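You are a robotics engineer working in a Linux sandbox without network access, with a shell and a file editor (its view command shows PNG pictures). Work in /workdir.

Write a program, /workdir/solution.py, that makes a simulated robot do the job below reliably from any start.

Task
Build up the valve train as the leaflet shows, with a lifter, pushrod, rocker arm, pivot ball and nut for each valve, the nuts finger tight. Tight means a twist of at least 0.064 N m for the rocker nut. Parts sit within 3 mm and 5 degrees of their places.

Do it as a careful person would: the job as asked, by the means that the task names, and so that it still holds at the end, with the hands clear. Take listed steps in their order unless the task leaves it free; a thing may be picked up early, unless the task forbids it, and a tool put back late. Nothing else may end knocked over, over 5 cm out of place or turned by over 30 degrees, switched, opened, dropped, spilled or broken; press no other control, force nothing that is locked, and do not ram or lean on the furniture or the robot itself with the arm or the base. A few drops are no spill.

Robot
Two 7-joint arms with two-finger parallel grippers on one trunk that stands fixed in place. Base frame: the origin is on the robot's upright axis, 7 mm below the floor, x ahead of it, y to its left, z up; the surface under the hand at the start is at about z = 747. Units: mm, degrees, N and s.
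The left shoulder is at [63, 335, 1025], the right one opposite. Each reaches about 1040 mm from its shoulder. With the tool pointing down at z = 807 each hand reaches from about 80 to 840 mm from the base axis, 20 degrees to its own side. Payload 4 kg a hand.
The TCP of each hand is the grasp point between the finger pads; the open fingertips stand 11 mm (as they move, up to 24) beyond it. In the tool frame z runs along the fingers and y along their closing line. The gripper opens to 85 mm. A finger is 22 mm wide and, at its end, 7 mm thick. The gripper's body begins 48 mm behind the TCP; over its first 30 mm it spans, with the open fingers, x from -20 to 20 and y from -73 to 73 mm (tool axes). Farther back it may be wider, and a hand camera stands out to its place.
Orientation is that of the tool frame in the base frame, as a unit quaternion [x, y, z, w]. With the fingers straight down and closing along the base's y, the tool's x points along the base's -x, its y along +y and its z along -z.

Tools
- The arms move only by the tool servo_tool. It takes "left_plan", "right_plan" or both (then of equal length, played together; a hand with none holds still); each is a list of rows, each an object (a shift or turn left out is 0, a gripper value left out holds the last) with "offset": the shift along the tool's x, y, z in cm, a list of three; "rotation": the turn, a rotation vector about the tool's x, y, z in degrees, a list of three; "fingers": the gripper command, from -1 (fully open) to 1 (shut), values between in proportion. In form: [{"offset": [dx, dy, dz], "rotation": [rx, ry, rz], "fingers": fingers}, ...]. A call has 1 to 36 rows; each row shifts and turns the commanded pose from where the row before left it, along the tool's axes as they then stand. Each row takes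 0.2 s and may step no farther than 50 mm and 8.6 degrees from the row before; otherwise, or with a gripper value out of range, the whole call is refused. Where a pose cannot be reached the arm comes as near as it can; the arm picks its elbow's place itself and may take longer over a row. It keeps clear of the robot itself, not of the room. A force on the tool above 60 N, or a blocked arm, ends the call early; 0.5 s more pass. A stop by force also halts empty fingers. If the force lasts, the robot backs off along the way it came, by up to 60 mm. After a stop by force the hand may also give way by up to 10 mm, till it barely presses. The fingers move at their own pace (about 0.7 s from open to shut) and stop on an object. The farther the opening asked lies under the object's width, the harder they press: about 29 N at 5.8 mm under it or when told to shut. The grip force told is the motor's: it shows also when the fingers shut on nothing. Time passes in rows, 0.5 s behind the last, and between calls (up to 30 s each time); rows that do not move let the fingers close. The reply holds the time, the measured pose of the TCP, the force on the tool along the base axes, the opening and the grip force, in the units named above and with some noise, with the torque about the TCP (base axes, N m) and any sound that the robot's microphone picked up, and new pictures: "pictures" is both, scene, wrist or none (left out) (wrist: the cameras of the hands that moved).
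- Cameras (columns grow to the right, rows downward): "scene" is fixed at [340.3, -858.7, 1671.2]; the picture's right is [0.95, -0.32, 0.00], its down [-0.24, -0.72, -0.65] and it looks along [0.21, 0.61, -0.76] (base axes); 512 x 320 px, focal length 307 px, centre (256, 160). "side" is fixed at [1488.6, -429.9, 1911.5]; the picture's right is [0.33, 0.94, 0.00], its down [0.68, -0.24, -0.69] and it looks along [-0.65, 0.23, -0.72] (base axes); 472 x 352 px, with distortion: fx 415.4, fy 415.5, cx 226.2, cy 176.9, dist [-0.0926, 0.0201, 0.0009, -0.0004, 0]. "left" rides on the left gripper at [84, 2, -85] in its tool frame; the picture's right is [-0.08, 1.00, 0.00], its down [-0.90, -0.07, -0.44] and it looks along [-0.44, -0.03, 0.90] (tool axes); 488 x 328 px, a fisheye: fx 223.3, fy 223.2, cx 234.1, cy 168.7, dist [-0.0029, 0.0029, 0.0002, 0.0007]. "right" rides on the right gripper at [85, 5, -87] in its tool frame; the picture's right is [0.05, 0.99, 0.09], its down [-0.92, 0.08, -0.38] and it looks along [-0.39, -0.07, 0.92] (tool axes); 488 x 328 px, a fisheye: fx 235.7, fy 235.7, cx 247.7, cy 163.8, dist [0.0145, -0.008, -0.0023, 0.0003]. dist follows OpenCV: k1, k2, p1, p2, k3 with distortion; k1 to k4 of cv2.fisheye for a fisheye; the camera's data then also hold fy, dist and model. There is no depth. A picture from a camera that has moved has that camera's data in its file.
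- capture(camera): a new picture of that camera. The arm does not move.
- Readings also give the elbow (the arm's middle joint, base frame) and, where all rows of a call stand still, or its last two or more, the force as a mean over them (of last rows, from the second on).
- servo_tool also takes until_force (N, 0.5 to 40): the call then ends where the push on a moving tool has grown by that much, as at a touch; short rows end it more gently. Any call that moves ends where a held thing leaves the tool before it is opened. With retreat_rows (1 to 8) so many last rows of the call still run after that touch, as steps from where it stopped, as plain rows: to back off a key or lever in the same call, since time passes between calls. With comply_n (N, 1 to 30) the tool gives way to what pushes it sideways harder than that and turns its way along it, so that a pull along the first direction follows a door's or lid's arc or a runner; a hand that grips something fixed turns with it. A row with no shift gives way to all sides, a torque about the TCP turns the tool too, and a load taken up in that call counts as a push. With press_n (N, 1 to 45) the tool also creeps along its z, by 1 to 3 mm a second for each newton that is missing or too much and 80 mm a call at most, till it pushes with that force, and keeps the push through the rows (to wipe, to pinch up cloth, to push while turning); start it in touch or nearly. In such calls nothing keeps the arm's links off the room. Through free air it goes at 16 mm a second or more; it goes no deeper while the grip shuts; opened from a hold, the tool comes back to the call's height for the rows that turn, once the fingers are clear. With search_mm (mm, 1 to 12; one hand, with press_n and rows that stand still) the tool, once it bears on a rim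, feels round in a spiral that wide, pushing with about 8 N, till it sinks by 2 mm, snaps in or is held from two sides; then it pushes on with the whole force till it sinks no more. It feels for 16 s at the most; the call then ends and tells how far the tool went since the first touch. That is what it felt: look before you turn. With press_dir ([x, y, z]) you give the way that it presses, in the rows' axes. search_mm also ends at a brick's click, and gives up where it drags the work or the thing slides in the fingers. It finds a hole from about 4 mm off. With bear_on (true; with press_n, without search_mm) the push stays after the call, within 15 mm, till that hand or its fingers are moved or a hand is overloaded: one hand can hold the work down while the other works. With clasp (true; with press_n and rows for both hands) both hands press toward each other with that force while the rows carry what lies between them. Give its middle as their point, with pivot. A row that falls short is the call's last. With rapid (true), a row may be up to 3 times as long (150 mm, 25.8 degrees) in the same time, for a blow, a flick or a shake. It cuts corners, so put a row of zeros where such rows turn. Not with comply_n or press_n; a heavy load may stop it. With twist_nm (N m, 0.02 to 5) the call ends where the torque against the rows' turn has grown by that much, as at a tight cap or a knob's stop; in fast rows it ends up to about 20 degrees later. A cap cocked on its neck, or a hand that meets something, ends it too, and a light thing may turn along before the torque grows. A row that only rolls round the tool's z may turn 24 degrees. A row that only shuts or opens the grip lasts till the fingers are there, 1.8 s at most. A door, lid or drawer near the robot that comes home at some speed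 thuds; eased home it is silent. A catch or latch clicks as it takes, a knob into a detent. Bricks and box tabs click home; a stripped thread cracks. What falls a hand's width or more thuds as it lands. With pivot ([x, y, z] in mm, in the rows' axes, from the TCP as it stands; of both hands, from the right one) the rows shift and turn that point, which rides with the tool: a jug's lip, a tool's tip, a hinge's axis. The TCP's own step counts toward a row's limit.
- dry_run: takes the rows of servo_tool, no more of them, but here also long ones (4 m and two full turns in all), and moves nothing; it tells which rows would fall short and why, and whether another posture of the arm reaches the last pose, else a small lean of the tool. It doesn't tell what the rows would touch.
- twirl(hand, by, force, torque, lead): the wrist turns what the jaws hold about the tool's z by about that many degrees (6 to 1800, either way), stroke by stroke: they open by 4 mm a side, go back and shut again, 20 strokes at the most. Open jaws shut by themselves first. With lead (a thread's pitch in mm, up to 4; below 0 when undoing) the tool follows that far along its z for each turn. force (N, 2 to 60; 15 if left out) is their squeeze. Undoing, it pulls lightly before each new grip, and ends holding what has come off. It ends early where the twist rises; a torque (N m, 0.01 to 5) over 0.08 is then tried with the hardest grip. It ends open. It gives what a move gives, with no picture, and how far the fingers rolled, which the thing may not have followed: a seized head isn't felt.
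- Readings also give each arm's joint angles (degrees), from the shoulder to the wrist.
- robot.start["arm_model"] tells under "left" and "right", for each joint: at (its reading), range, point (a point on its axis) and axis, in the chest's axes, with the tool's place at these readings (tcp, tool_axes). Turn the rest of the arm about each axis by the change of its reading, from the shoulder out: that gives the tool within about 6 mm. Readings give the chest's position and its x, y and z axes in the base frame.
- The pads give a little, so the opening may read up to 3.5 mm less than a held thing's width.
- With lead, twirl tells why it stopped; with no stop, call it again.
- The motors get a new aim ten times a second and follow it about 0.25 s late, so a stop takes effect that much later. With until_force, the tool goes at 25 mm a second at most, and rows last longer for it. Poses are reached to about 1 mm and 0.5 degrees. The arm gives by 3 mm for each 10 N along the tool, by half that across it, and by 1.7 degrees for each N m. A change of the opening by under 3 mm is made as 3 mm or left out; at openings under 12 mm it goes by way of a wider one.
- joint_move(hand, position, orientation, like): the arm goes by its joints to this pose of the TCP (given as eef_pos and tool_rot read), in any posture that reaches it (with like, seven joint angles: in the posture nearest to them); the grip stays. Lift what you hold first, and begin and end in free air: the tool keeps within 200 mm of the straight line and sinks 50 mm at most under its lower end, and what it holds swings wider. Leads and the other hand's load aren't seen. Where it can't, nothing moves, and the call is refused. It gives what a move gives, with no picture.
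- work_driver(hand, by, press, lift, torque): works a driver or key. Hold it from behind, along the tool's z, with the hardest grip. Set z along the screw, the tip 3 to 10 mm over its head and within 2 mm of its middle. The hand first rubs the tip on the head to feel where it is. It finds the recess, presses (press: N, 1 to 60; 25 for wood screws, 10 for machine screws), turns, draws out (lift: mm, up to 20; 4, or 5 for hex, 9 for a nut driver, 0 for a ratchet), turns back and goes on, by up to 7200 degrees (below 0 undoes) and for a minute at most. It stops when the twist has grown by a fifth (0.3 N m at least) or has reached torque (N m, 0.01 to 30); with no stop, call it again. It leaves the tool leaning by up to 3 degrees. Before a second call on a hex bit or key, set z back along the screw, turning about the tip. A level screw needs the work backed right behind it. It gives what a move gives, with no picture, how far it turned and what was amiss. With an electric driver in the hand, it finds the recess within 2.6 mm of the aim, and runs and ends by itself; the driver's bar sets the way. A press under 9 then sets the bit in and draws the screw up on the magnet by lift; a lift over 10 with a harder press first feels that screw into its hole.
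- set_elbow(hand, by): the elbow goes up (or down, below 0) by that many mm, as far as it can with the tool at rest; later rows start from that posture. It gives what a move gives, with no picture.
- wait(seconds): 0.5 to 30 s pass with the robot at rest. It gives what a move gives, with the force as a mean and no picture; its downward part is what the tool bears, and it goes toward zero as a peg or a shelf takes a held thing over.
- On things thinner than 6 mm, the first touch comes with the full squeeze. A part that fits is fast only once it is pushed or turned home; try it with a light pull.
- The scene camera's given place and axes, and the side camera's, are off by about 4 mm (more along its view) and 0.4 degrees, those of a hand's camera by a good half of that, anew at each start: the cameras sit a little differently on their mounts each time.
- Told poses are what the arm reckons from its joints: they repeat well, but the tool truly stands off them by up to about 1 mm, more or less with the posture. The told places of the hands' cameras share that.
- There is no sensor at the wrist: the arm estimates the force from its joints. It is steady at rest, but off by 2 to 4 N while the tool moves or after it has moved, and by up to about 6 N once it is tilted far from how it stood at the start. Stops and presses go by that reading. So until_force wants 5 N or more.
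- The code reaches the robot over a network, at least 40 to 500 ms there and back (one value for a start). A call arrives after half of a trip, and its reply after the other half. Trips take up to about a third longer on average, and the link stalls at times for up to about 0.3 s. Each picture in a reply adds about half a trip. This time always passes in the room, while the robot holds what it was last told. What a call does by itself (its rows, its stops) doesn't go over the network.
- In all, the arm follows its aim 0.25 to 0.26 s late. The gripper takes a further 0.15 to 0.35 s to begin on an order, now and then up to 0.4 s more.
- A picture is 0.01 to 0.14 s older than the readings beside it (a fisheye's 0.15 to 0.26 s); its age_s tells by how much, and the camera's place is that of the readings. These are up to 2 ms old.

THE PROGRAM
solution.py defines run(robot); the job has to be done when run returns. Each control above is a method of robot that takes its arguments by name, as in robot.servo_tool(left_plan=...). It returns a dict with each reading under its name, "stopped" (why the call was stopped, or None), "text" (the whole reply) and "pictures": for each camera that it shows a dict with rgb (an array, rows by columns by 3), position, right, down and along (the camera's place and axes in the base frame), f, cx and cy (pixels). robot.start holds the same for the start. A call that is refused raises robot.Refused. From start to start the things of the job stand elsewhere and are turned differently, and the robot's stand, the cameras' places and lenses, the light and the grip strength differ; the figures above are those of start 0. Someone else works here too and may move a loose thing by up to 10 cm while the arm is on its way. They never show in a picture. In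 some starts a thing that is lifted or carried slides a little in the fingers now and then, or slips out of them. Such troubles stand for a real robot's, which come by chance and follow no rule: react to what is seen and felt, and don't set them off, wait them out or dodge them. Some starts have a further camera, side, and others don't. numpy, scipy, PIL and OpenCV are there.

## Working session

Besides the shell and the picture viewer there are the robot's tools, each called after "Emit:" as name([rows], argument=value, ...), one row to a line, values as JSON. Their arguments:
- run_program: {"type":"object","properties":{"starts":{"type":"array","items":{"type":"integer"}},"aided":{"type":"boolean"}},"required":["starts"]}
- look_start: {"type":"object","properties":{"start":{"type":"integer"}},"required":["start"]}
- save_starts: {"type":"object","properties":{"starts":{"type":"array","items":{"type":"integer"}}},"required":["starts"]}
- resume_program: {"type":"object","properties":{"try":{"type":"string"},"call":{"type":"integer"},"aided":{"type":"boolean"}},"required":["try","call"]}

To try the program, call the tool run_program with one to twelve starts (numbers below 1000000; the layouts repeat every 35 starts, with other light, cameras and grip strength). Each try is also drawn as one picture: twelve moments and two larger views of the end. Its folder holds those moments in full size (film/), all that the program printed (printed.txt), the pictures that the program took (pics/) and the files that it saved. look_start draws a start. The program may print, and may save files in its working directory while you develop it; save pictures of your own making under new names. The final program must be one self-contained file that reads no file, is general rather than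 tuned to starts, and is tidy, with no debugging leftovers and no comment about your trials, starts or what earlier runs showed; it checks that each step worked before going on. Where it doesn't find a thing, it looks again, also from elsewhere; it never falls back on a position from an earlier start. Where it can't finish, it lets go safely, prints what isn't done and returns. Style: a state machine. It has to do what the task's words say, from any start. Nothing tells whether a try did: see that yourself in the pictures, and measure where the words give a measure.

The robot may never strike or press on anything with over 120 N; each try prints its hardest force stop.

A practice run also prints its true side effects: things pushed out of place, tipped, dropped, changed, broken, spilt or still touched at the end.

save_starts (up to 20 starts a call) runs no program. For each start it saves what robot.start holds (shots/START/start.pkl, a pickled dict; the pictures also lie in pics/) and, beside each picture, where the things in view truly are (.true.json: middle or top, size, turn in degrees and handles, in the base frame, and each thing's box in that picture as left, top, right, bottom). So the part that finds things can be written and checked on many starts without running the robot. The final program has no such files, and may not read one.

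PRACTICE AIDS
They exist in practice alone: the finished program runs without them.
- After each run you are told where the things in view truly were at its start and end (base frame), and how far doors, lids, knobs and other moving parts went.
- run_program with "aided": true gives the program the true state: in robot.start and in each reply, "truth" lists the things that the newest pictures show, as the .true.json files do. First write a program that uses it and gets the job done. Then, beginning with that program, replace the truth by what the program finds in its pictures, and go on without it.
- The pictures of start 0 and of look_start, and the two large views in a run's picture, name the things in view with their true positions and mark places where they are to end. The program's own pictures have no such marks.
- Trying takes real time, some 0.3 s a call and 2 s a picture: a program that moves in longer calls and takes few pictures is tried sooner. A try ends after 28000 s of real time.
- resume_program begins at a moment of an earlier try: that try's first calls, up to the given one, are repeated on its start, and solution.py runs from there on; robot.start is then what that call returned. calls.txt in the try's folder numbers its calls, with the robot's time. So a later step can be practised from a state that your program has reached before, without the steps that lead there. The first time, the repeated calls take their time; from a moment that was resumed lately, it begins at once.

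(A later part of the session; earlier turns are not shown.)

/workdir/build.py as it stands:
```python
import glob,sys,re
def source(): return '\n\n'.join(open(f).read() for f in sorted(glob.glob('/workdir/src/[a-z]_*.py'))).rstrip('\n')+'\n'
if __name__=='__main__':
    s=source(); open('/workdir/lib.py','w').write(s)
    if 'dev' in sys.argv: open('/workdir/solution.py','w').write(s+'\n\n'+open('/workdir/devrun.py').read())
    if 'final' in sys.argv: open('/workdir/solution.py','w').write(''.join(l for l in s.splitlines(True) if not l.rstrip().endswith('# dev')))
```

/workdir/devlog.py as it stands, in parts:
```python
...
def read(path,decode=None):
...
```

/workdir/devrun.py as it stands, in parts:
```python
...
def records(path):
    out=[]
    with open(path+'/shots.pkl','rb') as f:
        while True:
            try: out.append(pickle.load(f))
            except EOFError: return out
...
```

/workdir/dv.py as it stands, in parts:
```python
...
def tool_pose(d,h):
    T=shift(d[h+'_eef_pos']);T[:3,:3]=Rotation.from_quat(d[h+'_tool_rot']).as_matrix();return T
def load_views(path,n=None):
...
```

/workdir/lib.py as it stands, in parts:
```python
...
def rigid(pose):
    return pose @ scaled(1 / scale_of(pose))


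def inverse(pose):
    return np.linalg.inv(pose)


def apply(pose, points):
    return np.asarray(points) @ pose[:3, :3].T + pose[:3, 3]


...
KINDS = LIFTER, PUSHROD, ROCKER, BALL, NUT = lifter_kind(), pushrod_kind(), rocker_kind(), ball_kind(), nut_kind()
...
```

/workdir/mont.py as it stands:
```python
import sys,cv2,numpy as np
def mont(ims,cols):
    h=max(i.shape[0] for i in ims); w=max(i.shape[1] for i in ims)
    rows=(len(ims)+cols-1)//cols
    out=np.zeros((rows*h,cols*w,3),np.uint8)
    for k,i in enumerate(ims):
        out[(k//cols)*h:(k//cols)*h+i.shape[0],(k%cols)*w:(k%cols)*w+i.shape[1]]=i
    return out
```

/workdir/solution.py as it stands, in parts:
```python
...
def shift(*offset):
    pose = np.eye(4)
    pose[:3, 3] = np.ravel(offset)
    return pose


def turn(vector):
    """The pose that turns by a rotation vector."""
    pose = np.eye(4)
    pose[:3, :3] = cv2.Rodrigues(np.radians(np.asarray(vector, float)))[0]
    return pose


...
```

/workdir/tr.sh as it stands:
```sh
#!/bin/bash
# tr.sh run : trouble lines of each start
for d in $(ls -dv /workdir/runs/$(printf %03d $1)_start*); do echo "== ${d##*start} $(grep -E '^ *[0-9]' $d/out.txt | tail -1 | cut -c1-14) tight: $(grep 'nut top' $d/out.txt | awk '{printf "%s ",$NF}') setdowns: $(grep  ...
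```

Emit:
run_program(starts=[143,152,154,501,505,511], aided=true)

```text
start 143: the program ran to its end; ended at 2308 s after 781 calls; force stops 0; side effects: none; picture: runs/054_start143/film.png
truly, at the start (base frame, mm): hydraulic lifter middle [372.0, 99.0, 765.0], turned -160.0 degrees; pushrod middle [448.0, 205.0, 807.0], turned -73.0 degrees; pressed rocker arm middle [707.0, -284.0, 740.0], turned 84.0 degrees; pivot ball middle [332.0, -218.0, 737.0], turned -116.0 degrees; hydraulic lifter middle [467.0, -26.0, 763.0], turned -175.0 degrees; pushrod middle [462.0, 160.0, 807.0], turned -73.0 degrees; pressed rocker arm middle [381.0, -276.0, 740.0], turned -22.0 degrees; pivot ball middle [362.0, -156.0, 737.0], turned -58.0 degrees; hydraulic lifter middle [376.0, -39.0, 755.0], turned -36.0 degrees; pushrod middle [476.0, 115.0, 807.0], turned -73.0 degrees; pressed rocker arm middle [420.0, -169.0, 743.0], turned 13.0 degrees; pivot ball middle [477.0, -524.0, 746.0], turned -147.0 degrees; hydraulic lifter middle [675.0, -49.0, 755.0], turned 39.0 degrees; pushrod middle [489.0, 71.0, 807.0], turned -73.0 degrees; pressed rocker arm middle [333.0, -447.0, 746.0], turned 108.0 degrees; pivot ball middle [647.0, -194.0, 737.0], turned 116.0 degrees
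truly, at the end (base frame, mm): hydraulic lifter middle [480.0, -76.0, 782.0], turned 141.0 degrees; pushrod middle [487.0, -179.0, 862.0], turned -116.0 degrees; pressed rocker arm middle [540.0, -81.0, 926.0], turned -96.0 degrees; pivot ball middle [520.0, -232.0, 925.0], turned -111.0 degrees; hydraulic lifter middle [475.0, -124.0, 782.0], turned -105.0 degrees; pushrod middle [492.0, -126.0, 861.0], turned -111.0 degrees; pressed rocker arm middle [531.0, -184.0, 926.0], turned -95.0 degrees; pivot ball middle [536.0, -81.0, 925.0], turned 166.0 degrees; hydraulic lifter middle [470.0, -178.0, 782.0], turned -180.0 degrees; pushrod middle [481.0, -228.0, 862.0], turned -113.0 degrees; pressed rocker arm middle [537.0, -130.0, 926.0], turned -96.0 degrees; pivot ball middle [531.0, -129.0, 925.0], turned -121.0 degrees; hydraulic lifter middle [464.0, -226.0, 782.0], turned 119.0 degrees; pushrod middle [497.0, -77.0, 862.0], turned -86.0 degrees; pressed rocker arm middle [525.0, -233.0, 926.0], turned -96.0 degrees; rocker nut middle [531.0, -130.0, 943.0], turned 59.0 degrees

start 152: the program ran to its end; ended at 2647 s after 909 calls; force stops 0; side effects: none; picture: runs/054_start152/film.png
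truly, at the start (base frame, mm): hydraulic lifter middle [589.0, -219.0, 775.0], turned 10.0 degrees; pushrod middle [562.0, -26.0, 822.0], turned -100.0 degrees; pressed rocker arm middle [681.0, -428.0, 751.0], turned 177.0 degrees; pivot ball middle [391.0, -243.0, 748.0], turned -35.0 degrees; hydraulic lifter middle [480.0, 58.0, 767.0], turned -151.0 degrees; pushrod middle [553.0, -75.0, 822.0], turned -100.0 degrees; pressed rocker arm middle [712.0, -761.0, 751.0], turned -134.0 degrees; pivot ball middle [503.0, -584.0, 758.0], turned -162.0 degrees; hydraulic lifter middle [356.0, -126.0, 767.0], turned -56.0 degrees; pushrod middle [545.0, -124.0, 822.0], turned -100.0 degrees; pressed rocker arm middle [619.0, -600.0, 761.0], turned 96.0 degrees; pivot ball middle [419.0, -729.0, 758.0], turned -134.0 degrees; hydraulic lifter middle [630.0, -129.0, 767.0], turned 66.0 degrees; pushrod middle [536.0, -174.0, 822.0], turned -100.0 degrees; pressed rocker arm middle [384.0, -606.0, 752.0], turned 128.0 degrees; pivot ball middle [430.0, -631.0, 758.0], turned 55.0 degrees
truly, at the end (base frame, mm): hydraulic lifter middle [481.0, -446.0, 795.0], turned 165.0 degrees; pushrod middle [498.0, -336.0, 880.0], turned -76.0 degrees; pressed rocker arm middle [545.0, -283.0, 949.0], turned -89.0 degrees; pivot ball middle [539.0, -284.0, 948.0], turned -100.0 degrees; hydraulic lifter middle [480.0, -337.0, 795.0], turned 145.0 degrees; pushrod middle [497.0, -285.0, 880.0], turned 68.0 degrees; pressed rocker arm middle [547.0, -445.0, 949.0], turned -90.0 degrees; pivot ball middle [540.0, -393.0, 948.0], turned -107.0 degrees; hydraulic lifter middle [481.0, -394.0, 795.0], turned -167.0 degrees; pushrod middle [499.0, -394.0, 880.0], turned -66.0 degrees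; pressed rocker arm middle [546.0, -336.0, 949.0], turned -90.0 degrees; pivot ball middle [541.0, -446.0, 948.0], turned 158.0 degrees; hydraulic lifter middle [480.0, -285.0, 795.0], turned -75.0 degrees; pushrod middle [499.0, -446.0, 880.0], turned -81.0 degrees; pressed rocker arm middle [547.0, -394.0, 949.0], turned -89.0 degrees; pivot ball middle [539.0, -336.0, 948.0], turned 113.0 degrees

start 154: the program ran to its end; ended at 2189 s after 748 calls; force stops 0; side effects: none; picture: runs/054_start154/film.png
truly, at the start (base frame, mm): hydraulic lifter middle [320.0, 258.0, 764.0], turned -30.0 degrees; pushrod middle [525.0, 424.0, 819.0], turned -91.0 degrees; pressed rocker arm middle [377.0, -52.0, 748.0], turned -54.0 degrees; pivot ball middle [695.0, 39.0, 745.0], turned -59.0 degrees; hydraulic lifter middle [379.0, 20.0, 764.0], turned 140.0 degrees; pushrod middle [524.0, 374.0, 819.0], turned -91.0 degrees; pressed rocker arm middle [369.0, -258.0, 748.0], turned 127.0 degrees; hydraulic lifter middle [365.0, 338.0, 764.0], turned 93.0 degrees; pushrod middle [524.0, 324.0, 819.0], turned -91.0 degrees; pressed rocker arm middle [385.0, -360.0, 748.0], turned -136.0 degrees; pivot ball middle [405.0, -111.0, 745.0], turned 56.0 degrees; hydraulic lifter middle [469.0, 246.0, 759.0], turned 162.0 degrees; pushrod middle [523.0, 274.0, 819.0], turned -91.0 degrees; pressed rocker arm middle [707.0, -33.0, 748.0], turned -163.0 degrees; pivot ball middle [619.0, -397.0, 745.0], turned 1.0 degrees; rocker nut middle [676.0, -317.0, 747.0], turned -9.0 degrees
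truly, at the end (base frame, mm): hydraulic lifter middle [472.0, 35.0, 792.0], turned -151.0 degrees; pushrod middle [495.0, -15.0, 878.0], turned 124.0 degrees; pressed rocker arm middle [529.0, 99.0, 946.0], turned -84.0 degrees; pivot ball middle [519.0, 150.0, 946.0], turned -24.0 degrees; hydraulic lifter middle [465.0, 92.0, 792.0], turned 134.0 degrees; pushrod middle [489.0, 36.0, 878.0], turned 106.0 degrees; pressed rocker arm middle [535.0, 41.0, 946.0], turned -84.0 degrees; pivot ball middle [524.0, 99.0, 946.0], turned -159.0 degrees; hydraulic lifter middle [477.0, -17.0, 792.0], turned -107.0 degrees; pushrod middle [483.0, 94.0, 877.0], turned 99.0 degrees; pressed rocker arm middle [542.0, -11.0, 946.0], turned -83.0 degrees; pivot ball middle [531.0, 41.0, 946.0], turned -14.0 degrees; hydraulic lifter middle [459.0, 144.0, 792.0], turned 52.0 degrees; pushrod middle [477.0, 146.0, 878.0], turned 103.0 degrees; pressed rocker arm middle [524.0, 151.0, 946.0], turned -84.0 degrees; pivot ball middle [536.0, -10.0, 946.0], turned 29.0 degrees

start 501: the program ran to its end; ended at 2964 s after 875 calls; force stops 0; side effects: none; picture: runs/054_start501/film.png
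truly, at the start (base frame, mm): hydraulic lifter middle [339.0, 330.0, 769.0], turned -140.0 degrees; pushrod middle [509.0, 363.0, 827.0], turned -95.0 degrees; pressed rocker arm middle [632.0, -293.0, 752.0], turned -29.0 degrees; pivot ball middle [556.0, -276.0, 759.0], turned -94.0 degrees; hydraulic lifter middle [557.0, 255.0, 769.0], turned 65.0 degrees; pushrod middle [505.0, 311.0, 827.0], turned -95.0 degrees; pressed rocker arm middle [374.0, 23.0, 757.0], turned 172.0 degrees; pivot ball middle [338.0, -311.0, 759.0], turned 73.0 degrees; hydraulic lifter middle [435.0, 131.0, 778.0], turned -160.0 degrees; pushrod middle [500.0, 258.0, 827.0], turned -95.0 degrees; pressed rocker arm middle [363.0, -130.0, 756.0], turned 49.0 degrees; pivot ball middle [458.0, -177.0, 752.0], turned -9.0 degrees; hydraulic lifter middle [559.0, 213.0, 769.0], turned -176.0 degrees; pushrod middle [496.0, 206.0, 827.0], turned -95.0 degrees; pressed rocker arm middle [287.0, -230.0, 752.0], turned -19.0 degrees; pivot ball middle [393.0, -221.0, 759.0], turned -7.0 degrees
truly, at the end (base frame, mm):

start 505: the program ran to its end; ended at 2416 s after 849 calls; force stops 0; side effects: none; picture: runs/054_start505/film.png
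truly, at the start (base frame, mm): hydraulic lifter middle [576.0, 263.0, 761.0], turned -90.0 degrees; pushrod middle [535.0, 362.0, 813.0], turned -104.0 degrees; pressed rocker arm middle [623.0, 144.0, 746.0], turned -82.0 degrees; hydraulic lifter middle [595.0, 196.0, 761.0], turned -80.0 degrees; pushrod middle [523.0, 316.0, 813.0], turned -104.0 degrees; pressed rocker arm middle [306.0, -58.0, 746.0], turned -148.0 degrees; pivot ball middle [331.0, -154.0, 742.0], turned 42.0 degrees; hydraulic lifter middle [551.0, 490.0, 761.0], turned -166.0 degrees; pushrod middle [512.0, 270.0, 813.0], turned -104.0 degrees; pressed rocker arm middle [600.0, -425.0, 746.0], turned -167.0 degrees; pivot ball middle [372.0, -61.0, 742.0], turned -55.0 degrees; hydraulic lifter middle [329.0, 154.0, 761.0], turned -94.0 degrees; pushrod middle [500.0, 224.0, 813.0], turned -104.0 degrees; pressed rocker arm middle [309.0, -256.0, 746.0], turned 23.0 degrees; pivot ball middle [481.0, -191.0, 752.0], turned -146.0 degrees; rocker nut middle [382.0, 34.0, 745.0], turned -109.0 degrees
truly, at the end (base frame, mm): hydraulic lifter middle [452.0, 2.0, 787.0], turned 136.0 degrees; pushrod middle [467.0, -48.0, 868.0], turned 82.0 degrees; pressed rocker arm middle [517.0, 54.0, 934.0], turned -92.0 degrees; hydraulic lifter middle [455.0, 58.0, 787.0], turned 20.0 degrees; pushrod middle [469.0, 2.0, 868.0], turned 82.0 degrees; pressed rocker arm middle [520.0, 104.0, 934.0], turned -93.0 degrees; hydraulic lifter middle [450.0, -47.0, 787.0], turned 132.0 degrees; pushrod middle [472.0, 57.0, 868.0], turned 86.0 degrees; pressed rocker arm middle [513.0, -50.0, 934.0], turned -92.0 degrees; hydraulic lifter middle [458.0, 107.0, 787.0], turned 92.0 degrees; pushrod middle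 [475.0, 106.0, 868.0], turned 81.0 degrees; pressed rocker arm middle [516.0, 0.0, 934.0], turned -93.0 degrees; rocker nut middle [512.0, 55.0, 951.0], turned -115.0 degrees; rocker nut middle [507.0, -50.0, 951.0], turned -89.0 degrees; rocker nut middle [514.0, 104.0, 951.0], turned -101.0 degrees; rocker nut middle [509.0, 0.0, 951.0], turned -86.0 degrees

start 511: the program ran to its end; ended at 3096 s after 1175 calls; force stops 0; side effects: none; picture: runs/054_start511/film.png
truly, at the start (base frame, mm): hydraulic lifter middle [495.0, -3.0, 780.0], turned -177.0 degrees; pushrod middle [396.0, 219.0, 827.0], turned -94.0 degrees; pressed rocker arm middle [299.0, -487.0, 765.0], turned 84.0 degrees; pivot ball middle [673.0, -442.0, 752.0], turned -176.0 degrees; hydraulic lifter middle [568.0, 165.0, 771.0], turned -131.0 degrees; pushrod middle [392.0, 168.0, 827.0], turned -94.0 degrees; pressed rocker arm middle [480.0, -301.0, 763.0], turned 124.0 degrees; pivot ball middle [398.0, -13.0, 760.0], turned -57.0 degrees; hydraulic lifter middle [629.0, -117.0, 771.0], turned -168.0 degrees; pushrod middle [389.0, 118.0, 827.0], turned -94.0 degrees; pressed rocker arm middle [477.0, -589.0, 755.0], turned -112.0 degrees; pivot ball middle [308.0, -163.0, 752.0], turned 127.0 degrees; hydraulic lifter middle [558.0, 105.0, 771.0], turned 4.0 degrees; pushrod middle [385.0, 68.0, 827.0], turned -94.0 degrees; pressed rocker arm middle [315.0, -562.0, 765.0], turned -28.0 degrees; pivot ball middle [333.0, -284.0, 752.0], turned -152.0 degrees
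truly, at the end (base frame, mm): hydraulic lifter middle [414.0, -66.0, 800.0], turned -59.0 degrees; pushrod middle [426.0, -178.0, 886.0], turned 128.0 degrees; pressed rocker arm middle [480.0, -69.0, 955.0], turned -93.0 degrees; pivot ball middle [464.0, -232.0, 954.0], turned -48.0 degrees; hydraulic lifter middle [404.0, -229.0, 800.0], turned 134.0 degrees; pushrod middle [432.0, -66.0, 886.0], turned -122.0 degrees; pressed rocker arm middle [473.0, -180.0, 955.0], turned -94.0 degrees; pivot ball middle [475.0, -69.0, 954.0], turned -165.0 degrees; hydraulic lifter middle [408.0, -177.0, 800.0], turned -82.0 degrees; pushrod middle [429.0, -119.0, 886.0], turned -124.0 degrees; pressed rocker arm middle [470.0, -233.0, 955.0], turned -93.0 degrees; pivot ball middle [472.0, -122.0, 954.0], turned 11.0 degrees; hydraulic lifter middle [411.0, -118.0, 800.0], turned 103.0 degrees; pushrod middle [422.0, -230.0, 886.0], turned -122.0 degrees; pressed rocker arm middle [478.0, -122.0, 955.0], turned -93.0 degrees; pivot ball middle [468.0, -180.0, 955.0], turned -107.0 degrees
```

```bash
cd /workdir; python ok.py 54; ./tr.sh 54 120; grep -h -E "engine \[|found" runs/054_start*/out.txt | cut -c1-200
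```

```text
143 worst 1.4 OK slips
152 worst 1.2 OK slips 759:[-155  -26  214]
154 worst 1.7 OK slips
501 worst 1.4 OK slips
505 worst 1.6 OK slips
511 worst 1.7 OK slips 201:[-22 284 221] 463:[-131 -424   85] 798:[-159  -19  129]
== 143  776 2296 130  tight: -0.1 0.1 0.3 0.2  setdowns: 0
== 152  906 2638 125  tight: -0.8 -0.9 -0.9 -0.7  setdowns: 0
   483 PICK: the fingers stand 0 mm apart on a part 19 mm wide
   758 FIT: the left hand fell short: stopped in row 8 (left hand): the held thing left the tool; the commanded pose is now the
== 154  745 2183 133  tight: -0.7 -0.5 -0.5 -0.5  setdowns: 0
== 501  869 2950 105  tight: -0.9 -1.1 -0.7 -0.9  setdowns: 1
== 505  844 2405 122  tight: -0.1 -0.8 -0.6 -0.2  setdowns: 1
   759 PICK: the nut is no longer where it was
== 511 1170 3086 207  tight: -1.7 -1.9 -1.5 -1.4  setdowns: 0
   199 FIT: the left hand fell short: stopped (left hand): the held thing left the tool; the commanded pose is now the measured
   462 FIT: the right hand fell short: stopped in row 2 (right hand): the held thing left the tool; the commanded pose is now t
   797 FIT: the right hand fell short: stopped in row 4 (right hand): the held thing left the tool; the commanded pose is now t
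  56  138  10      engine [ 527.7 -156.5  731.1] s0.930 0.7144607917768653
  56  138  76      found [('piv', 0.69), ('pus', 0.68), ('pus', 0.66), ('pus', 0.65), ('pus', 0.63), ('lif', 0.61), ('piv', 0.6), ('nut', 0.59), ('pus', 0.51), ('lif', 0.5), ('lif', 0.5), ('lif', 0.5)
  56  125  10      engine [ 540.  -364.8  741.7] s0.992 0.7836495680901654
  56  125  30      found [('piv', 0.59), ('piv', 0.5), ('piv', 0.5), ('piv', 0.5), ('roc', 0.47), ('piv', 0.38), ('piv', 0.38), ('piv', 0.38), ('piv', 0.37), ('piv', 0.37)] 29
 825 2267 121      found [] 1
  57  137  10      engine [527.7  69.9 739.1] s0.994 0.7944180962721038
  57  137  40      found [('lif', 0.67), ('lif', 0.52), ('lif', 0.5), ('lif', 0.5), ('lif', 0.47), ('lif', 0.41), ('lif', 0.37), ('piv', 0.37), ('piv', 0.37), ('nut', 0.34), ('lif', 0.33)] 30
  58  172  10      engine [485.5  -8.  742.7] s1.047 0.7307443102688722
  58  172  32      found [('piv', 0.59), ('piv', 0.5), ('piv', 0.5), ('piv', 0.5), ('piv', 0.5), ('piv', 0.5), ('piv', 0.42), ('piv', 0.37), ('piv', 0.37), ('piv', 0.37), ('piv', 0.36), ('piv', 0.34)]
  56  134  10      engine [510.6  27.1 736.7] s0.943 0.7744732615941203
  56  134  25      found [('piv', 0.38), ('piv', 0.38), ('piv', 0.38), ('piv', 0.37)] 24
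  57  136  10      engine [ 469.6 -150.1  746.6] s1.001 0.7425140208358934
  57  136  33      found [('piv', 0.5), ('piv', 0.38), ('piv', 0.37), ('piv', 0.37), ('piv', 0.37), ('piv', 0.33)] 25
 260  588  64      found [('piv', 0.5), ('piv', 0.5), ('pus', 0.48), ('piv', 0.41), ('piv', 0.38), ('piv', 0.38), ('piv', 0.37), ('piv', 0.37), ('pus', 0.37), ('pus', 0.36), ('piv', 0.36), ('roc', 0.3
 519 1080 127      found [('roc', 0.68), ('roc', 0.66), ('roc', 0.63), ('roc', 0.52), ('roc', 0.5), ('piv', 0.5), ('roc', 0.41), ('piv', 0.37), ('piv', 0.37), ('piv', 0.37), ('roc', 0.36), ('roc', 0.3
 673 1428 164      found [('nut', 0.69), ('piv', 0.38), ('piv', 0.37), ('piv', 0.37), ('piv', 0.37), ('piv', 0.36)] 13
 853 1812 185      found [('nut', 0.68), ('piv', 0.5), ('nut', 0.5), ('piv', 0.38), ('piv', 0.37), ('piv', 0.37), ('piv', 0.37), ('piv', 0.36)] 12
```

```bash
cd /workdir && cat src/h_bench.py; ls runs/0[3-5]*/log.pkl | wc -l; ls runs/0[3-5]*/shots.pkl | wc -l; cat devlog.py
```

```text
# ---------------------------------------------------------------------------- free room

TRAVEL_MARGIN, EDGE_MARGIN = 16.0, 170.0
UNSURVEYED = Shape([box((-2000, 2000), (-2000, 2000), (0, 260))])
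TRUNK = Shape([box((-50, 170), (-460, 460), (650, 760)), post(0, 0, 45, (760, 2000)),
               post(60, 330, 60, (760, 1090)), post(60, -330, 60, (760, 1090))])


class Bench:
    """What is known of the work and of the things about it."""

    def __init__(self, engine):
        self.engine = engine
        self.table = None
        self.loose, self.hunches, self.fitted = [], [], {}
        self.fingerprints = []
        self.cramped = False

    @property
    def table_z(self):
        return self.engine[2, 3]

    @property
    def berth(self):
        """The room that a swing of the arm has to leave."""
        return TRAVEL_MARGIN - (7 if self.cramped else 3)

    def solids(self):
        fixtures = self.table.screens if self.table else [(UNSURVEYED, self.engine)]
        parts = [*self.loose, *self.fitted.values()]
        return fixtures + [(part.kind.shape, part.pose) for part in parts]

    def unfitted(self, parts):
        """The best of these parts that take up neither one another's room nor that of a fitted part."""
        return sift(part for part in parts if not any(map(part.overlaps, self.fitted.values())))

    def room(self, centres, radii):
        """The free room about each ball, exact up to the travel margin; when cramped, with less berth for clutter."""
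        room, reach = centres[:, 2] - self.table_z, radii + TRAVEL_MARGIN
        low, high = centres.min(0) - reach.max(), centres.max(0) + reach.max()
        for shape, pose in [(TRUNK, np.eye(4)), *self.solids()] + ([self.table.clutter] if self.table else []):
            corners = apply(pose, box(*zip(shape.low, shape.high)))
            if (corners.min(0) < high).all() and (corners.max(0) > low).all():
                near = np.maximum(corners.min(0) - centres, centres - corners.max(0)).max(1) < reach
                spare = 8 * (self.cramped and isinstance(shape, Relief))
                room[near] = np.minimum(room[near], distance_from(shape, pose, centres[near], reach[near]) + spare)
        return np.minimum(room - radii, TRAVEL_MARGIN)

    def clearance(self, arm, poses, hand):
        """For each tool pose, the least room left about the hand's balls and the forearm."""
        poses = np.reshape(poses, (-1, 4, 4))
        if len(poses) > 500:
            return np.concatenate([self.clearance(arm, half, hand) for half in np.array_split(poses, 2)])
        elbow, wrist, _ = arm.postures(poses)
        forearm = wrist[:, None] + np.linspace(0.15, 1, 6)[:, None] * (elbow - wrist)[:, None]
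        centres = np.concatenate([hand[:, :3] @ poses[:, :3, :3].swapaxes(1, 2) + poses[:, None, :3, 3], forearm], 1)
        radii = np.tile(np.concatenate([hand[:, 3], np.full(6, 55.0)]), len(poses))
        return self.room(centres.reshape(-1, 3), radii).reshape(len(poses), -1).min(1)

    def drop(self, tool, gap):
        """How far the fingertips stand above the ground."""
        tips = apply(tool, box((-11, 0, 11), (-gap / 2 - 6.5, -gap / 2, gap / 2, gap / 2 + 6.5), (tip_reach(gap),)))
        return (tips - self.table.ground(tips))[:, 2].min()

    def leaves(self, margin, arm, poses, hand, all_or_none=False):
        """Whether each tool pose leaves this margin; the bulky end of the hand is tried first."""
        free = np.ones(len(poses), bool)
        for piece in np.array_split(hand[::-1], min(1 + len(poses) // 12, 6)):
            if free.any() and (free.all() or not all_or_none):
                free[free] = self.clearance(arm, poses[free], piece) > margin
        return free

    def can_glide(self, arm, start, goal, hand, margin):
        poses = glide(start, goal, 10, 4)
        return arm.can_glide(poses) and self.clearance(arm, poses, hand).min() >= margin

    def climb(self, arm, pose, level, hand):
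        """The corners of a free way from a tool pose to open air at a level; None if there is none."""
        outward = unit(self.engine[:3, 0]) * np.sign(apply(inverse(self.engine), pose[:3, 3])[0])
        for porch in pose, pose @ shift(-40 * Z), pose @ shift(-90 * Z), shift(60 * outward) @ pose:
            top = arm.drawn_in(shift(0, 0, level - porch[2, 3]) @ porch) if level > porch[2, 3] else porch
            at_pose, at_porch, at_top = self.clearance(arm, [pose, porch, top], hand) - 1
            if (at_top > self.berth and self.can_glide(arm, pose, porch, hand, min(at_pose, 4))
                    and self.can_glide(arm, porch, top, hand, min(at_porch, 8))):
                return [pose, porch, top]
        return None

    def can_swing(self, arm, joints, hand, margin):
        return all(self.leaves(margin, arm, arm.sweep(a, b), hand, all_or_none=True).all()
                   for a, b in zip(joints, joints[1:]))

    def within_edges(self, poses):
        """How far within the table's edges each pose lies."""
        top, placing = self.table.top
        return scale_of(placing) * (top.high - np.abs(apply(inverse(placing), poses[:, :3, 3])))[:, :2].min(1)

    def keeps_over_table(self, arm, joints):
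        """Whether a swing carries the held part hardly nearer to the table's edge than it is at either end."""
        poses = np.concatenate([arm.sweep(a, b) for a, b in zip(joints, joints[1:])])
        within = self.within_edges(poses @ arm.held.pose)
        return within.min() > min(within[0], within[-1], EDGE_MARGIN) - 25

    def route(self, arm, goal, winding=False):
        """A low free way to a tool pose, as the poses on its way up, across and down; None if there is none."""
        start, hand = arm.pose, arm.hand
        margin = min(*self.clearance(arm, [start, goal], hand) - 1, 8)
        gentle = winding or np.abs(arm.postures(goal)[2] - arm.postures(start)[2]).max() < 60
        if gentle and arm.miss(goal) < 60 and self.can_glide(arm, start, goal, hand, margin):
            return [goal], [], []
        ends, lowest = [(None, None)], min(start[2, 3], goal[2, 3])
        near_levels = lowest + np.arange(0, 90, 10 if arm.held else 30)
        for level in *near_levels, *np.arange(lowest + 90, self.table_z + 600, 30):
            ends.append([self.climb(arm, pose, level, hand) or lower for pose, lower in zip((start, goal), ends[-1])])
            ways = [(up, down, []) for up, down in ends[-1:] if up and down]
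            if level > max(start[2, 3], goal[2, 3]) + 30:
                ways += [(up, down, vias) for up, down in ends[-3:-2] if up and down
                         for vias in arm.detours(up[-1], down[-1])]
            for up, down, vias in ways:
                joints = arm.postures([up[-1], *vias, down[-1]])[2]
                fitting_way = winding or not arm.held or self.keeps_over_table(arm, joints)
                if fitting_way and self.can_swing(arm, joints, hand, self.berth):
                    return up[1:], [*vias, down[-1]], down[-2::-1]
        up, down = (way or [pose] for way, pose in zip(ends[-1], (start, goal)))
        across = winding and self.wander(arm, up[-1], down[-1], hand)
        return (up[1:], across, down[-2::-1]) if across else None

    def wander(self, arm, start, goal, hand):
        """The poses of a winding way by the joints, grown at random from both its ends; None if none is found."""
        def free(*stretch):
            room = self.clearance(arm, arm.tool_poses(np.array(stretch)), hand).min()
            return room > 3 and self.can_swing(arm, stretch, hand, min(room - 1, self.berth))

        random, trees = np.random.default_rng(0), [[[joints]] for joints in arm.postures([start, goal])[2]]
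        for tree in trees * 150:
            spread = random.uniform(0.2, 1.2) * np.array([12, 12, 0, 18, 18, 18, 35])
            pose = arm.tool_poses(random.normal(tree[random.integers(len(tree))][-1:], spread))
            if arm.strain(pose)[0] > 0.95 or self.clearance(arm, pose, hand)[0] < self.berth:
                continue
            joints, ways = arm.postures(pose)[2][0], []
            for branches in trees:
                nearest = min(branches, key=lambda branch: np.linalg.norm(branch[-1] - joints))
                if free(nearest[-1], joints):
                    ways.append([*nearest, joints])
                    branches.append(ways[-1])
            if len(ways) == 2:
                return list(arm.tool_poses(np.array(ways[0][1:] + ways[1][-2::-1])))
        return None

    def untwist(self, arm):
        """Raises the arm from the shoulder and brings it into a plain posture, if there is room for that."""
        margin = min(self.clearance(arm, arm.tool_poses(arm.joints[None]), arm.hand)[0] - 1, 6)
        for raised, turned in itertools.product((20, 35, 50), (0, 15, -15)):
            high = arm.joints - (turned, raised, 0, 0, 0, 0, 0)
            stages = np.array([high, (heading(arm.pose[:3, 3] - arm.shoulder), 10, 0, 80, 0, 90, 0)])
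            if self.can_swing(arm, [arm.joints, *stages], arm.hand, margin):
                note("untwist", arm.joints, raised, turned)  # dev
                for pose, joints in zip(arm.tool_poses(stages), stages):
                    arm.swing(pose, joints)
                return

    def travel(self, arm, goals):
        """Takes the tool to the first of these poses that a free way leads to, and gives that pose."""
        if arm.twisted:
            self.untwist(arm)
        rounds = enumerate(itertools.tee(itertools.islice(goals, 5)))
        for winding, goal in ((winding, goal) for winding, choices in rounds for goal in choices):
            if way := self.route(arm, goal, winding):
                up, across, down = way
                arm.move(*up)
                for pose in across:
                    plain = arm.postures([arm.pose, pose])[2]
                    if not (self.can_swing(arm, [arm.joints, plain[1]], arm.hand, 6) and arm.swing(pose)):
                        if arm.twisted:
                            raise Trouble(f"the {arm.side} arm is twisted")
                        arm.move(*arm.sweep(*arm.postures([arm.pose, pose])[2])[2:-1:2], pose)
                arm.move(*down)
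                return goal
        raise NoWay(f"no free way for the {arm.side} hand")

    def vantages(self, arm, target, distance, sight, facing):
        """Tool poses from which the hand camera sees the target about along the line of sight, best first."""
        lens = inverse(arm.camera @ turn(8 * X))
        leans = [(0, 0), *itertools.product((10, 20, 30, 42), range(0, 360, 30))]
        poses, costs = [], []
        for (tilt, around), farther in itertools.product(leans, (0, 50, 110)):
            eye = frame(target, Y, sight) @ turn(tilt * bearing(around)) @ shift(0, 0, -distance - farther)
            aims = apply(inverse(self.engine), np.vstack([polygon(*target, 10, 4), eye[:3, 3]]))
            cameras = eye @ spins(18)
            poses.append(cameras @ lens)
            costs.append(tilt + 0.4 * farther + 100 * ENGINE_BULK.hides(aims[:-1], aims[-1]).mean()
                         - 18 * cameras[:, :3, 1] @ facing)
        poses, costs = np.concatenate(poses), np.concatenate(costs)
        strain = arm.strain(poses)
        costs += 8 * strain + 0.05 * np.abs(arm.postures(poses)[2][:, 6] - arm.joints[6])
        for i in np.argsort(costs):
            if strain[i] < 0.9 and self.clearance(arm, poses[i], arm.hand)[0] >= TRAVEL_MARGIN - 1:
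                yield poses[i]

    def look(self, arm):
        view = arm.look()
        view.screens = self.table.screens if self.table else []
        return view

    def look_at(self, arm, target, distance, sight=-Z, facing=0 * X):
        self.travel(arm, self.vantages(arm, target, distance, sight, facing))
        return self.look(arm)
40
41
"""dev wrapper: logs every reply"""
import pickle,sys,time,cv2,numpy as np,traceback
class Logged:
    def __init__(s,r,old=None):
        s.r=r; s.start=r.start; s.Refused=r.Refused; s.f=open('log.pkl','wb'); s.n=0; s.t=r.start['time_s']
        if old is None: s.put('start',{},r.start)
        else:
            for e in old: pickle.dump(e,s.f)
            s.n=len(old)-1
    def put(s,name,args,rep):
        rep=dict(rep); s.t=rep.get('time_s',s.t)
        rep['pictures']={k:dict(p,rgb=cv2.imencode('.png',np.ascontiguousarray(p['rgb']))[1]) for k,p in rep.get('pictures',{}).items()}
        pickle.dump((name,args,rep,time.time()),s.f); s.f.flush()
    def __getattr__(s,name):
        def f(**a):
            s.n+=1
            try: rep=getattr(s.r,name)(**a)
            except s.Refused as e: s.put(name,a,{'refused':str(e)}); raise
            s.put(name,a,rep); return rep
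        return f
def read(path,decode=None):
    out=[]
    with open(path,'rb') as f:
        while True:
            try: e=pickle.load(f)
            except EOFError: break
            if decode is None or len(out)<decode:
                for p in e[2].get('pictures',{}).values(): p['rgb']=cv2.imdecode(p['rgb'],1)
            out.append(e)
    return out
```

```bash
cd /workdir && cat > t78.py <<'E'
from dv import *
seen=set()
for d in sorted(glob.glob('/workdir/runs/0[2-5]*_start*')):
    if not(os.path.exists(d+'/log.pkl') and os.path.exists(d+'/shots.pkl')) or 'left the tool' not in open(d+'/out.txt').read(): continue
    L=devlog.read(d+'/log.pkl',0); R=[r for r in records(d) if r['tag']=='state']
    if not R: continue
    E=rigid(R[-1]['engine']); loc=lambda p:apply(inverse(E),np.array(p,float)).round().astype(int)
    for i,e in enumerate(L):
        if 'left the tool' in str(e[2].get('stopped')):
            S=[r for r in R if r['n']<i]
            if not S or not S[-1]['plan']: continue
            k=KINDS[S[-1]['plan']['part'][0]]; h='left' if 'left hand' in e[2]['stopped'] else 'right'
            isk=lambda t:k.name in t['name'] and not(k is ROCKER and 'nut' in t['name'])
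            old=[t['centre'] for x in L[:i] for t in x[2].get('truth',[]) if isk(t)]
            new=next((t['centre'] for x in L[i+1:i+90] if x[2].get('pictures') for t in x[2].get('truth',[]) if isk(t) and min([np.linalg.norm(np.subtract(t['centre'],o)) for o in old]+[99])>5),None)
            p=loc(e[2][h+'_eef_pos'])
            print(d.split('/')[-1].replace('_start',':'),i,k.name[:3],e[0][:5],'src',loc(S[-1]['plan']['part'][1][:3,3])[:2],'from',loc(L[i-1][2].get(h+'_eef_pos',[0,0,0])),'at',p,'land',None if new is None else loc(new),'' if new is None else int(np.linalg.norm((loc(new)-p)[:2])))
E
python t78.py | sed 's/  */ /g'
```

```text
028:52 710 nut servo src [ 0 31] from [-19 42 253] at [-16 42 278] land None 
036:87 816 nut servo src [-1 31] from [-20 35 254] at [-20 35 262] land None 
040:94 109 lif servo src [-165 264] from [-164 263 65] at [-164 263 95] land None 
054:152 759 nut servo src [-143 -46] from [-149 -39 36] at [-155 -26 214] land None 
054:511 201 pus joint src [-95 364] from [-93 364 216] at [-22 284 221] land [ 44 258 3] 70
054:511 463 roc servo src [-129 -420] from [-131 -423 46] at [-131 -424 85] land [-114 -435 14] 20
054:511 798 piv servo src [-161 -22] from [-159 -18 34] at [-159 -19 129] land None 
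```

```bash
cd /workdir && python build.py dev && cat >> solution.py <<'E'
_spot=spot_engine
def spot_engine(v,z,m): return _spot(v,z,m) if m else shift(360,315,730)@turn(15*Z)
E
echo 190 > stop.txt
```

```text
(no output)
```

Emit:
run_program(starts=[143], aided=true)

```text
start 143: the program ran to its end; ended at 470 s after 196 calls; force stops 0; side effects: none; picture: runs/055_start143/film.png
truly, at the start (base frame, mm): hydraulic lifter middle [372.0, 99.0, 765.0], turned -160.0 degrees; pushrod middle [448.0, 205.0, 807.0], turned -73.0 degrees; pressed rocker arm middle [707.0, -284.0, 740.0], turned 84.0 degrees; pivot ball middle [332.0, -218.0, 737.0], turned -116.0 degrees; hydraulic lifter middle [467.0, -26.0, 763.0], turned -175.0 degrees; pushrod middle [462.0, 160.0, 807.0], turned -73.0 degrees; pressed rocker arm middle [381.0, -276.0, 740.0], turned -22.0 degrees; pivot ball middle [362.0, -156.0, 737.0], turned -58.0 degrees; hydraulic lifter middle [376.0, -39.0, 755.0], turned -36.0 degrees; pushrod middle [476.0, 115.0, 807.0], turned -73.0 degrees; pressed rocker arm middle [420.0, -169.0, 743.0], turned 13.0 degrees; pivot ball middle [477.0, -524.0, 746.0], turned -147.0 degrees; hydraulic lifter middle [675.0, -49.0, 755.0], turned 39.0 degrees; pushrod middle [489.0, 71.0, 807.0], turned -73.0 degrees; pressed rocker arm middle [333.0, -447.0, 746.0], turned 108.0 degrees; pivot ball middle [647.0, -194.0, 737.0], turned 116.0 degrees
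truly, at the end (base frame, mm): hydraulic lifter middle [372.0, 99.0, 765.0], turned -160.0 degrees; pushrod middle [448.0, 205.0, 807.0], turned -73.0 degrees; pressed rocker arm middle [707.0, -284.0, 740.0], turned 84.0 degrees; pivot ball middle [332.0, -218.0, 737.0], turned -116.0 degrees; hydraulic lifter middle [467.0, -26.0, 763.0], turned -175.0 degrees; pushrod middle [462.0, 160.0, 807.0], turned -73.0 degrees; pressed rocker arm middle [381.0, -276.0, 740.0], turned -22.0 degrees; pivot ball middle [362.0, -156.0, 737.0], turned -58.0 degrees; hydraulic lifter middle [469.0, -178.0, 782.0], turned 172.0 degrees; pushrod middle [476.0, 115.0, 807.0], turned -73.0 degrees; pressed rocker arm middle [420.0, -169.0, 743.0], turned 13.0 degrees; pivot ball middle [477.0, -524.0, 746.0], turned -147.0 degrees; hydraulic lifter middle [465.0, -227.0, 782.0], turned 118.0 degrees; pushrod middle [489.0, 71.0, 807.0], turned -73.0 degrees; pressed rocker arm middle [333.0, -447.0, 746.0], turned 108.0 degrees; pivot ball middle [647.0, -194.0, 737.0], turned 116.0 degrees
```

```bash
cd /workdir && rm stop.txt; head -30 runs/055_start143/out.txt | cut -c1-170
```

```text
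   0    0   0  LOCATE
   3   16   0  SURVEY
  60  142   2      engine [359.7 314.2 730.9] s0.976 0.09082172949918914
SURVEY: the engine does not show clearly
  60  142   2      trouble 
  60  142   2  RECOVER
  61  144   2  LOCATE
  61  144   8      spot [(2.4, array([ 540., -160.]))]
  61  144  21      spot [(4.13, array([ 530., -160.]))]
  62  170  21  SURVEY
 129  304  24      engine [ 527.8 -156.5  731.3] s0.929 0.7294027033211297
 129  304  83      blot 11 [ 344.7 -412.1  731.3]
 129  304  83      blot 10 [453.4 233.4 733.2]
 129  304  83      blot 9 [ 345.5 -375.6  731.3]
 129  304  83      blot 9 [519.7  68.3 732.4]
 129  304  83      found [('nut', 0.69), ('piv', 0.63), ('lif', 0.6), ('piv', 0.59), ('pus', 0.58), ('lif', 0.55), ('pus', 0.54), ('pus', 0.52), ('piv', 0.51), ('pus', 0.
 129  304  83  CHOOSE
 129  304  83  INSPECT
 134  343  83      inspect lifter [675.1 -48.4 754.7] 0.88 [(array([-0.4, -0.4,  0. ]), 1.34)]
 134  343  83      ends 2.39 2
 134  343  83      plan l c1 p-10 r0 w20 o16 v0
 134  343  83  PICK
 138  355  84      hover [ 0.1 -0.7  0. ] 1.42
 140  358  84      touch 29.6 0.0 False
 142  361  84      gap 19.5 of 20.0 [ 0.3 -0.6 -1.2]
 143  362  84  FIT
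 152  384  84      in hand [-0.  0.] 0.0 0.83
 152  384  84      engine offset [0.8 0.1 0.3]
 152  384  84      over seat
 154  390  84      lowered [ 0.3  0.  -0.8] [-0.4  1.5  0.1]
```

```bash
cd /workdir; ls stop.txt inject.json 2>&1 | cut -c1-40; python build.py final && cp solution.py final_d.py && wc -l solution.py && grep -n -E "note\(|inject|# dev|open\(|pickle|truth|_spot=|\.rated" solution.py; awk 'length>120' solution.py | wc -l; diff final_c.py solution.py; python - <<'E'
import ast,re,collections
s=open('/workdir/solution.py').read(); t=ast.parse(s)
c=collections.Counter(re.findall(r'\w+',s))
names={n.name for n in ast.walk(t) if isinstance(n,(ast.FunctionDef,ast.ClassDef))}|{n.id for n in ast.walk(t) if isinstance(n,ast.Name) and isinstance(n.ctx,ast.Store)}
print('used once:',[n for n in names if c[n]==1])
E
python -c "import solution" && head -30 solution.py
```

```text
ls: cannot access 'stop.txt': No such fi
ls: cannot access 'inject.json': No such
2693 solution.py
0
315a316,321
> def tones_of(colours):
>     """For each colour, on a log scale: its redness, its yellowness and its brightness."""
>     red, green, blue = np.moveaxis(np.log(colours + 10), -1, 0)
>     return np.stack([red - green, green - blue, np.maximum(np.maximum(red, green), blue)], -1)
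> 
> 
406,408c412
<         """For each pixel, on a log scale: its redness, its yellowness and its brightness."""
<         red, green, blue = cv2.split(np.log(cv2.GaussianBlur(self.rgb, (0, 0), 0.6) + 10))
<         return cv2.merge([red - green, green - blue, np.maximum(np.maximum(red, green), blue)])
---
>         return tones_of(cv2.GaussianBlur(self.rgb, (0, 0), 0.6))
504,505c508,509
< def spot_engine(views, table_z):
<     """The rough pose of the engine: where its colours fit the pictures best."""
---
> def spot_engine(views, table_z, misses):
>     """The rough pose of the engine: where its colours fit the pictures best, less so where it was missed before."""
507c511
<     usual = np.log(colours + 20.0)
---
>     usual = tones_of(colours)
509,510c513,514
<     def scores(pose, offsets):
<         total = np.zeros(len(offsets))
---
>     def best_shifted(pose, offsets):
>         scores = np.zeros(len(offsets))
512,513c516,517
<             shown = ~ENGINE.hides(points, apply(inverse(pose), view.pose[:3, 3]))
<             found, clear = view.sample(view.project(apply(pose, points[shown]) + offsets[:, None]))
---
>             shown = ~ENGINE.hides(points, apply(inverse(pose), view.eye))
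>             found, clear = view.sample(view.project(apply(pose, points[shown]), offsets), view.tones)
515,524c519,528
<             a, b = (c - (c * share).sum(1, keepdims=True) for c in (np.log(found + 20), usual[shown][None]))
<             a, b = (c - 0.6 * c.mean(2, keepdims=True) for c in (a, b))
<             spread = np.sqrt((a * a * share).sum((1, 2)) * (b * b * share).sum((1, 2))) + 0.01
<             total += clear.mean(1) * (a * b * share).sum((1, 2)) / spread
<         return total
< 
<     def best(poses, offsets):
<         rated = [(scores(pose, offsets), pose) for pose in poses]
<         values, pose = max(rated, key=lambda pair: pair[0].max())
<         return shift(offsets[values.argmax()]) @ pose, values.max()
---
>             a, b = (c - (c * share).sum(1, keepdims=True) for c in (found, usual[shown][None]))
>             spread = np.sqrt((a * a * share).sum(1) * (b * b * share).sum(1)) + 0.01
>             scores += clear.mean(1) * ((a * b * share).sum(1) / spread @ (0.6, 0.1, 0.3))
>         for miss in misses:
>             scores[np.linalg.norm((pose - miss)[:3, 3] + offsets, axis=1) < 100] *= 0.7
>         return scores.max(), shift(offsets[scores.argmax()]) @ pose
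> 
>     def ranked(poses, offsets):
>         rated = sorted((best_shifted(pose, offsets) for pose in poses), key=lambda pair: -pair[0])
>         return [pose for _, pose in rated]
527,530c531,535
<              for x in range(350, 851, 150) for y in range(-600, 601, 150) for yaw in range(-45, 46, 15)]
<     pose, _ = best(cells, box(range(-60, 66, 25), range(-60, 66, 25), (0,)))
<     close = [pose @ turn(yaw * Z) @ scaled(scale) for yaw in range(-12, 13, 3) for scale in (0.93, 1, 1.07)]
<     return best(close, box(range(-20, 21, 5), range(-20, 21, 5), (-10, 0, 10)))
---
>              for x in range(350, 851, 150) for y in range(-600, 601, 150) for yaw in range(-40, 41, 10)]
>     close = [pose @ turn(yaw * Z) @ scaled(scale)
>              for pose in ranked(cells, box(range(-60, 66, 25), range(-60, 66, 25), (0,)))[:10]
>              for yaw in range(-9, 10, 3) for scale in (0.93, 1, 1.07)]
>     return ranked(close, box(range(-20, 21, 5), range(-20, 21, 5), (-10, 0, 10)))[0]
2392a2398
>         self.sightings = []
2455c2461,2462
<         self.bench = Bench(spot_engine(self.views, TABLE_HEIGHT)[0])
---
>         self.bench = Bench(spot_engine(self.views, TABLE_HEIGHT, self.sightings))
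>         self.sightings.append(self.bench.engine)
used once: ['regrip', 'survey', 'choose', 'verify', 'recover', 'locate', 'tighten', 'inspect', 'recount', 'tap']
"""Builds up a four-valve train: lifters, pushrods, rocker arms, pivot balls and nuts.

Units are mm and degrees. A pose is a 4 x 4 matrix in the robot's base frame; the pose of a
thing also carries the common scale of the engine and its parts, which the cameras measure.
"""
import contextlib
import copy
import enum
import functools
import heapq
import itertools
from dataclasses import dataclass, replace

import cv2
import numpy as np
from scipy import ndimage
from scipy.spatial import ConvexHull
from scipy.spatial.transform import Rotation

# ---------------------------------------------------------------------------- geometry

X, Y, Z = np.eye(3)


def unit(v):
    return v / (np.linalg.norm(v, axis=-1, keepdims=True) + 1e-12)


def shift(*offset):
    pose = np.eye(4)
```

Emit:
run_program(starts=[155,156], aided=false)

```text
start 155: the program ran to its end; ended at 2186 s after 802 calls; force stops 0; side effects: none; picture: runs/056_start155/film.png
truly, at the start (base frame, mm): hydraulic lifter middle [576.0, 263.0, 761.0], turned -90.0 degrees; pushrod middle [535.0, 362.0, 813.0], turned -104.0 degrees; pressed rocker arm middle [623.0, 144.0, 746.0], turned -82.0 degrees; pivot ball middle [607.0, -64.0, 742.0], turned 58.0 degrees; hydraulic lifter middle [595.0, 196.0, 761.0], turned -80.0 degrees; pushrod middle [523.0, 316.0, 813.0], turned -104.0 degrees; pressed rocker arm middle [306.0, -58.0, 746.0], turned -148.0 degrees; pivot ball middle [331.0, -154.0, 742.0], turned 42.0 degrees; hydraulic lifter middle [551.0, 490.0, 761.0], turned -166.0 degrees; pushrod middle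 [512.0, 270.0, 813.0], turned -104.0 degrees; pressed rocker arm middle [600.0, -425.0, 746.0], turned -167.0 degrees; pivot ball middle [372.0, -61.0, 742.0], turned -55.0 degrees; hydraulic lifter middle [329.0, 154.0, 761.0], turned -94.0 degrees; pushrod middle [500.0, 224.0, 813.0], turned -104.0 degrees; pressed rocker arm middle [309.0, -256.0, 746.0], turned 23.0 degrees; pivot ball middle [481.0, -191.0, 752.0], turned -146.0 degrees
truly, at the end (base frame, mm): hydraulic lifter middle [452.0, 2.0, 787.0], turned 142.0 degrees; pushrod middle [467.0, -48.0, 868.0], turned 86.0 degrees; pressed rocker arm middle [517.0, 54.0, 934.0], turned -93.0 degrees; pivot ball middle [512.0, 55.0, 933.0], turned -118.0 degrees; hydraulic lifter middle [455.0, 57.0, 787.0], turned 40.0 degrees; pushrod middle [469.0, 2.0, 868.0], turned 85.0 degrees; pressed rocker arm middle [520.0, 104.0, 934.0], turned -93.0 degrees; pivot ball middle [509.0, 0.0, 933.0], turned -167.0 degrees; hydraulic lifter middle [450.0, -47.0, 787.0], turned -83.0 degrees; pushrod middle [472.0, 57.0, 868.0], turned 93.0 degrees; pressed rocker arm middle [513.0, -50.0, 934.0], turned -93.0 degrees; pivot ball middle [514.0, 104.0, 933.0], turned -23.0 degrees; hydraulic lifter middle [457.0, 107.0, 787.0], turned 81.0 degrees; pushrod middle [474.0, 106.0, 868.0], turned 116.0 degrees; pressed rocker arm middle [515.0, 0.0, 934.0], turned -93.0 degrees; pivot ball middle [506.0, -50.0, 933.0], turned -158.0 degrees
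Done: every part is in its place, and every nut is down and finger tight

start 156: the program ran to its end; ended at 2397 s after 768 calls; force stops 0; side effects: none; picture: runs/056_start156/film.png
truly, at the start (base frame, mm): hydraulic lifter middle [412.0, 224.0, 771.0], turned -109.0 degrees; pushrod middle [559.0, 146.0, 827.0], turned -81.0 degrees; pressed rocker arm middle [517.0, -419.0, 765.0], turned -119.0 degrees; pivot ball middle [446.0, -580.0, 761.0], turned 33.0 degrees; hydraulic lifter middle [304.0, -111.0, 771.0], turned 157.0 degrees; pushrod middle [567.0, 95.0, 827.0], turned -81.0 degrees; pressed rocker arm middle [327.0, -344.0, 754.0], turned -89.0 degrees; pivot ball middle [404.0, -226.0, 759.0], turned -49.0 degrees; hydraulic lifter middle [393.0, 91.0, 771.0], turned 31.0 degrees; pushrod middle [575.0, 44.0, 827.0], turned -81.0 degrees; pressed rocker arm middle [341.0, -686.0, 754.0], turned -75.0 degrees; pivot ball middle [344.0, -454.0, 751.0], turned -35.0 degrees; hydraulic lifter middle [646.0, -235.0, 771.0], turned 98.0 degrees; pushrod middle [590.0, -13.0, 827.0], turned -141.0 degrees; pressed rocker arm middle [584.0, -604.0, 765.0], turned 39.0 degrees; pivot ball middle [455.0, -360.0, 759.0], turned -180.0 degrees
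truly, at the end (base frame, mm): hydraulic lifter middle [440.0, -184.0, 800.0], turned 143.0 degrees; pushrod middle [461.0, -132.0, 887.0], turned -87.0 degrees; pressed rocker arm middle [504.0, -247.0, 958.0], turned -93.0 degrees; pivot ball middle [496.0, -300.0, 957.0], turned -162.0 degrees; hydraulic lifter middle [437.0, -244.0, 800.0], turned -41.0 degrees; pushrod middle [458.0, -185.0, 887.0], turned -93.0 degrees; pressed rocker arm middle [508.0, -186.0, 958.0], turned -92.0 degrees; hydraulic lifter middle [435.0, -297.0, 800.0], turned -35.0 degrees; pushrod middle [456.0, -244.0, 887.0], turned -97.0 degrees; pressed rocker arm middle [503.0, -300.0, 958.0], turned -92.0 degrees; pivot ball middle [499.0, -246.0, 957.0], turned 13.0 degrees; hydraulic lifter middle [442.0, -130.0, 800.0], turned -55.0 degrees; pushrod middle [453.0, -298.0, 887.0], turned 57.0 degrees; pressed rocker arm middle [509.0, -133.0, 958.0], turned -92.0 degrees; pivot ball middle [502.0, -186.0, 957.0], turned -87.0 degrees; rocker nut middle [504.0, -133.0, 976.0], turned -101.0 degrees
Done: every part is in its place, and every nut is down and finger tight
```

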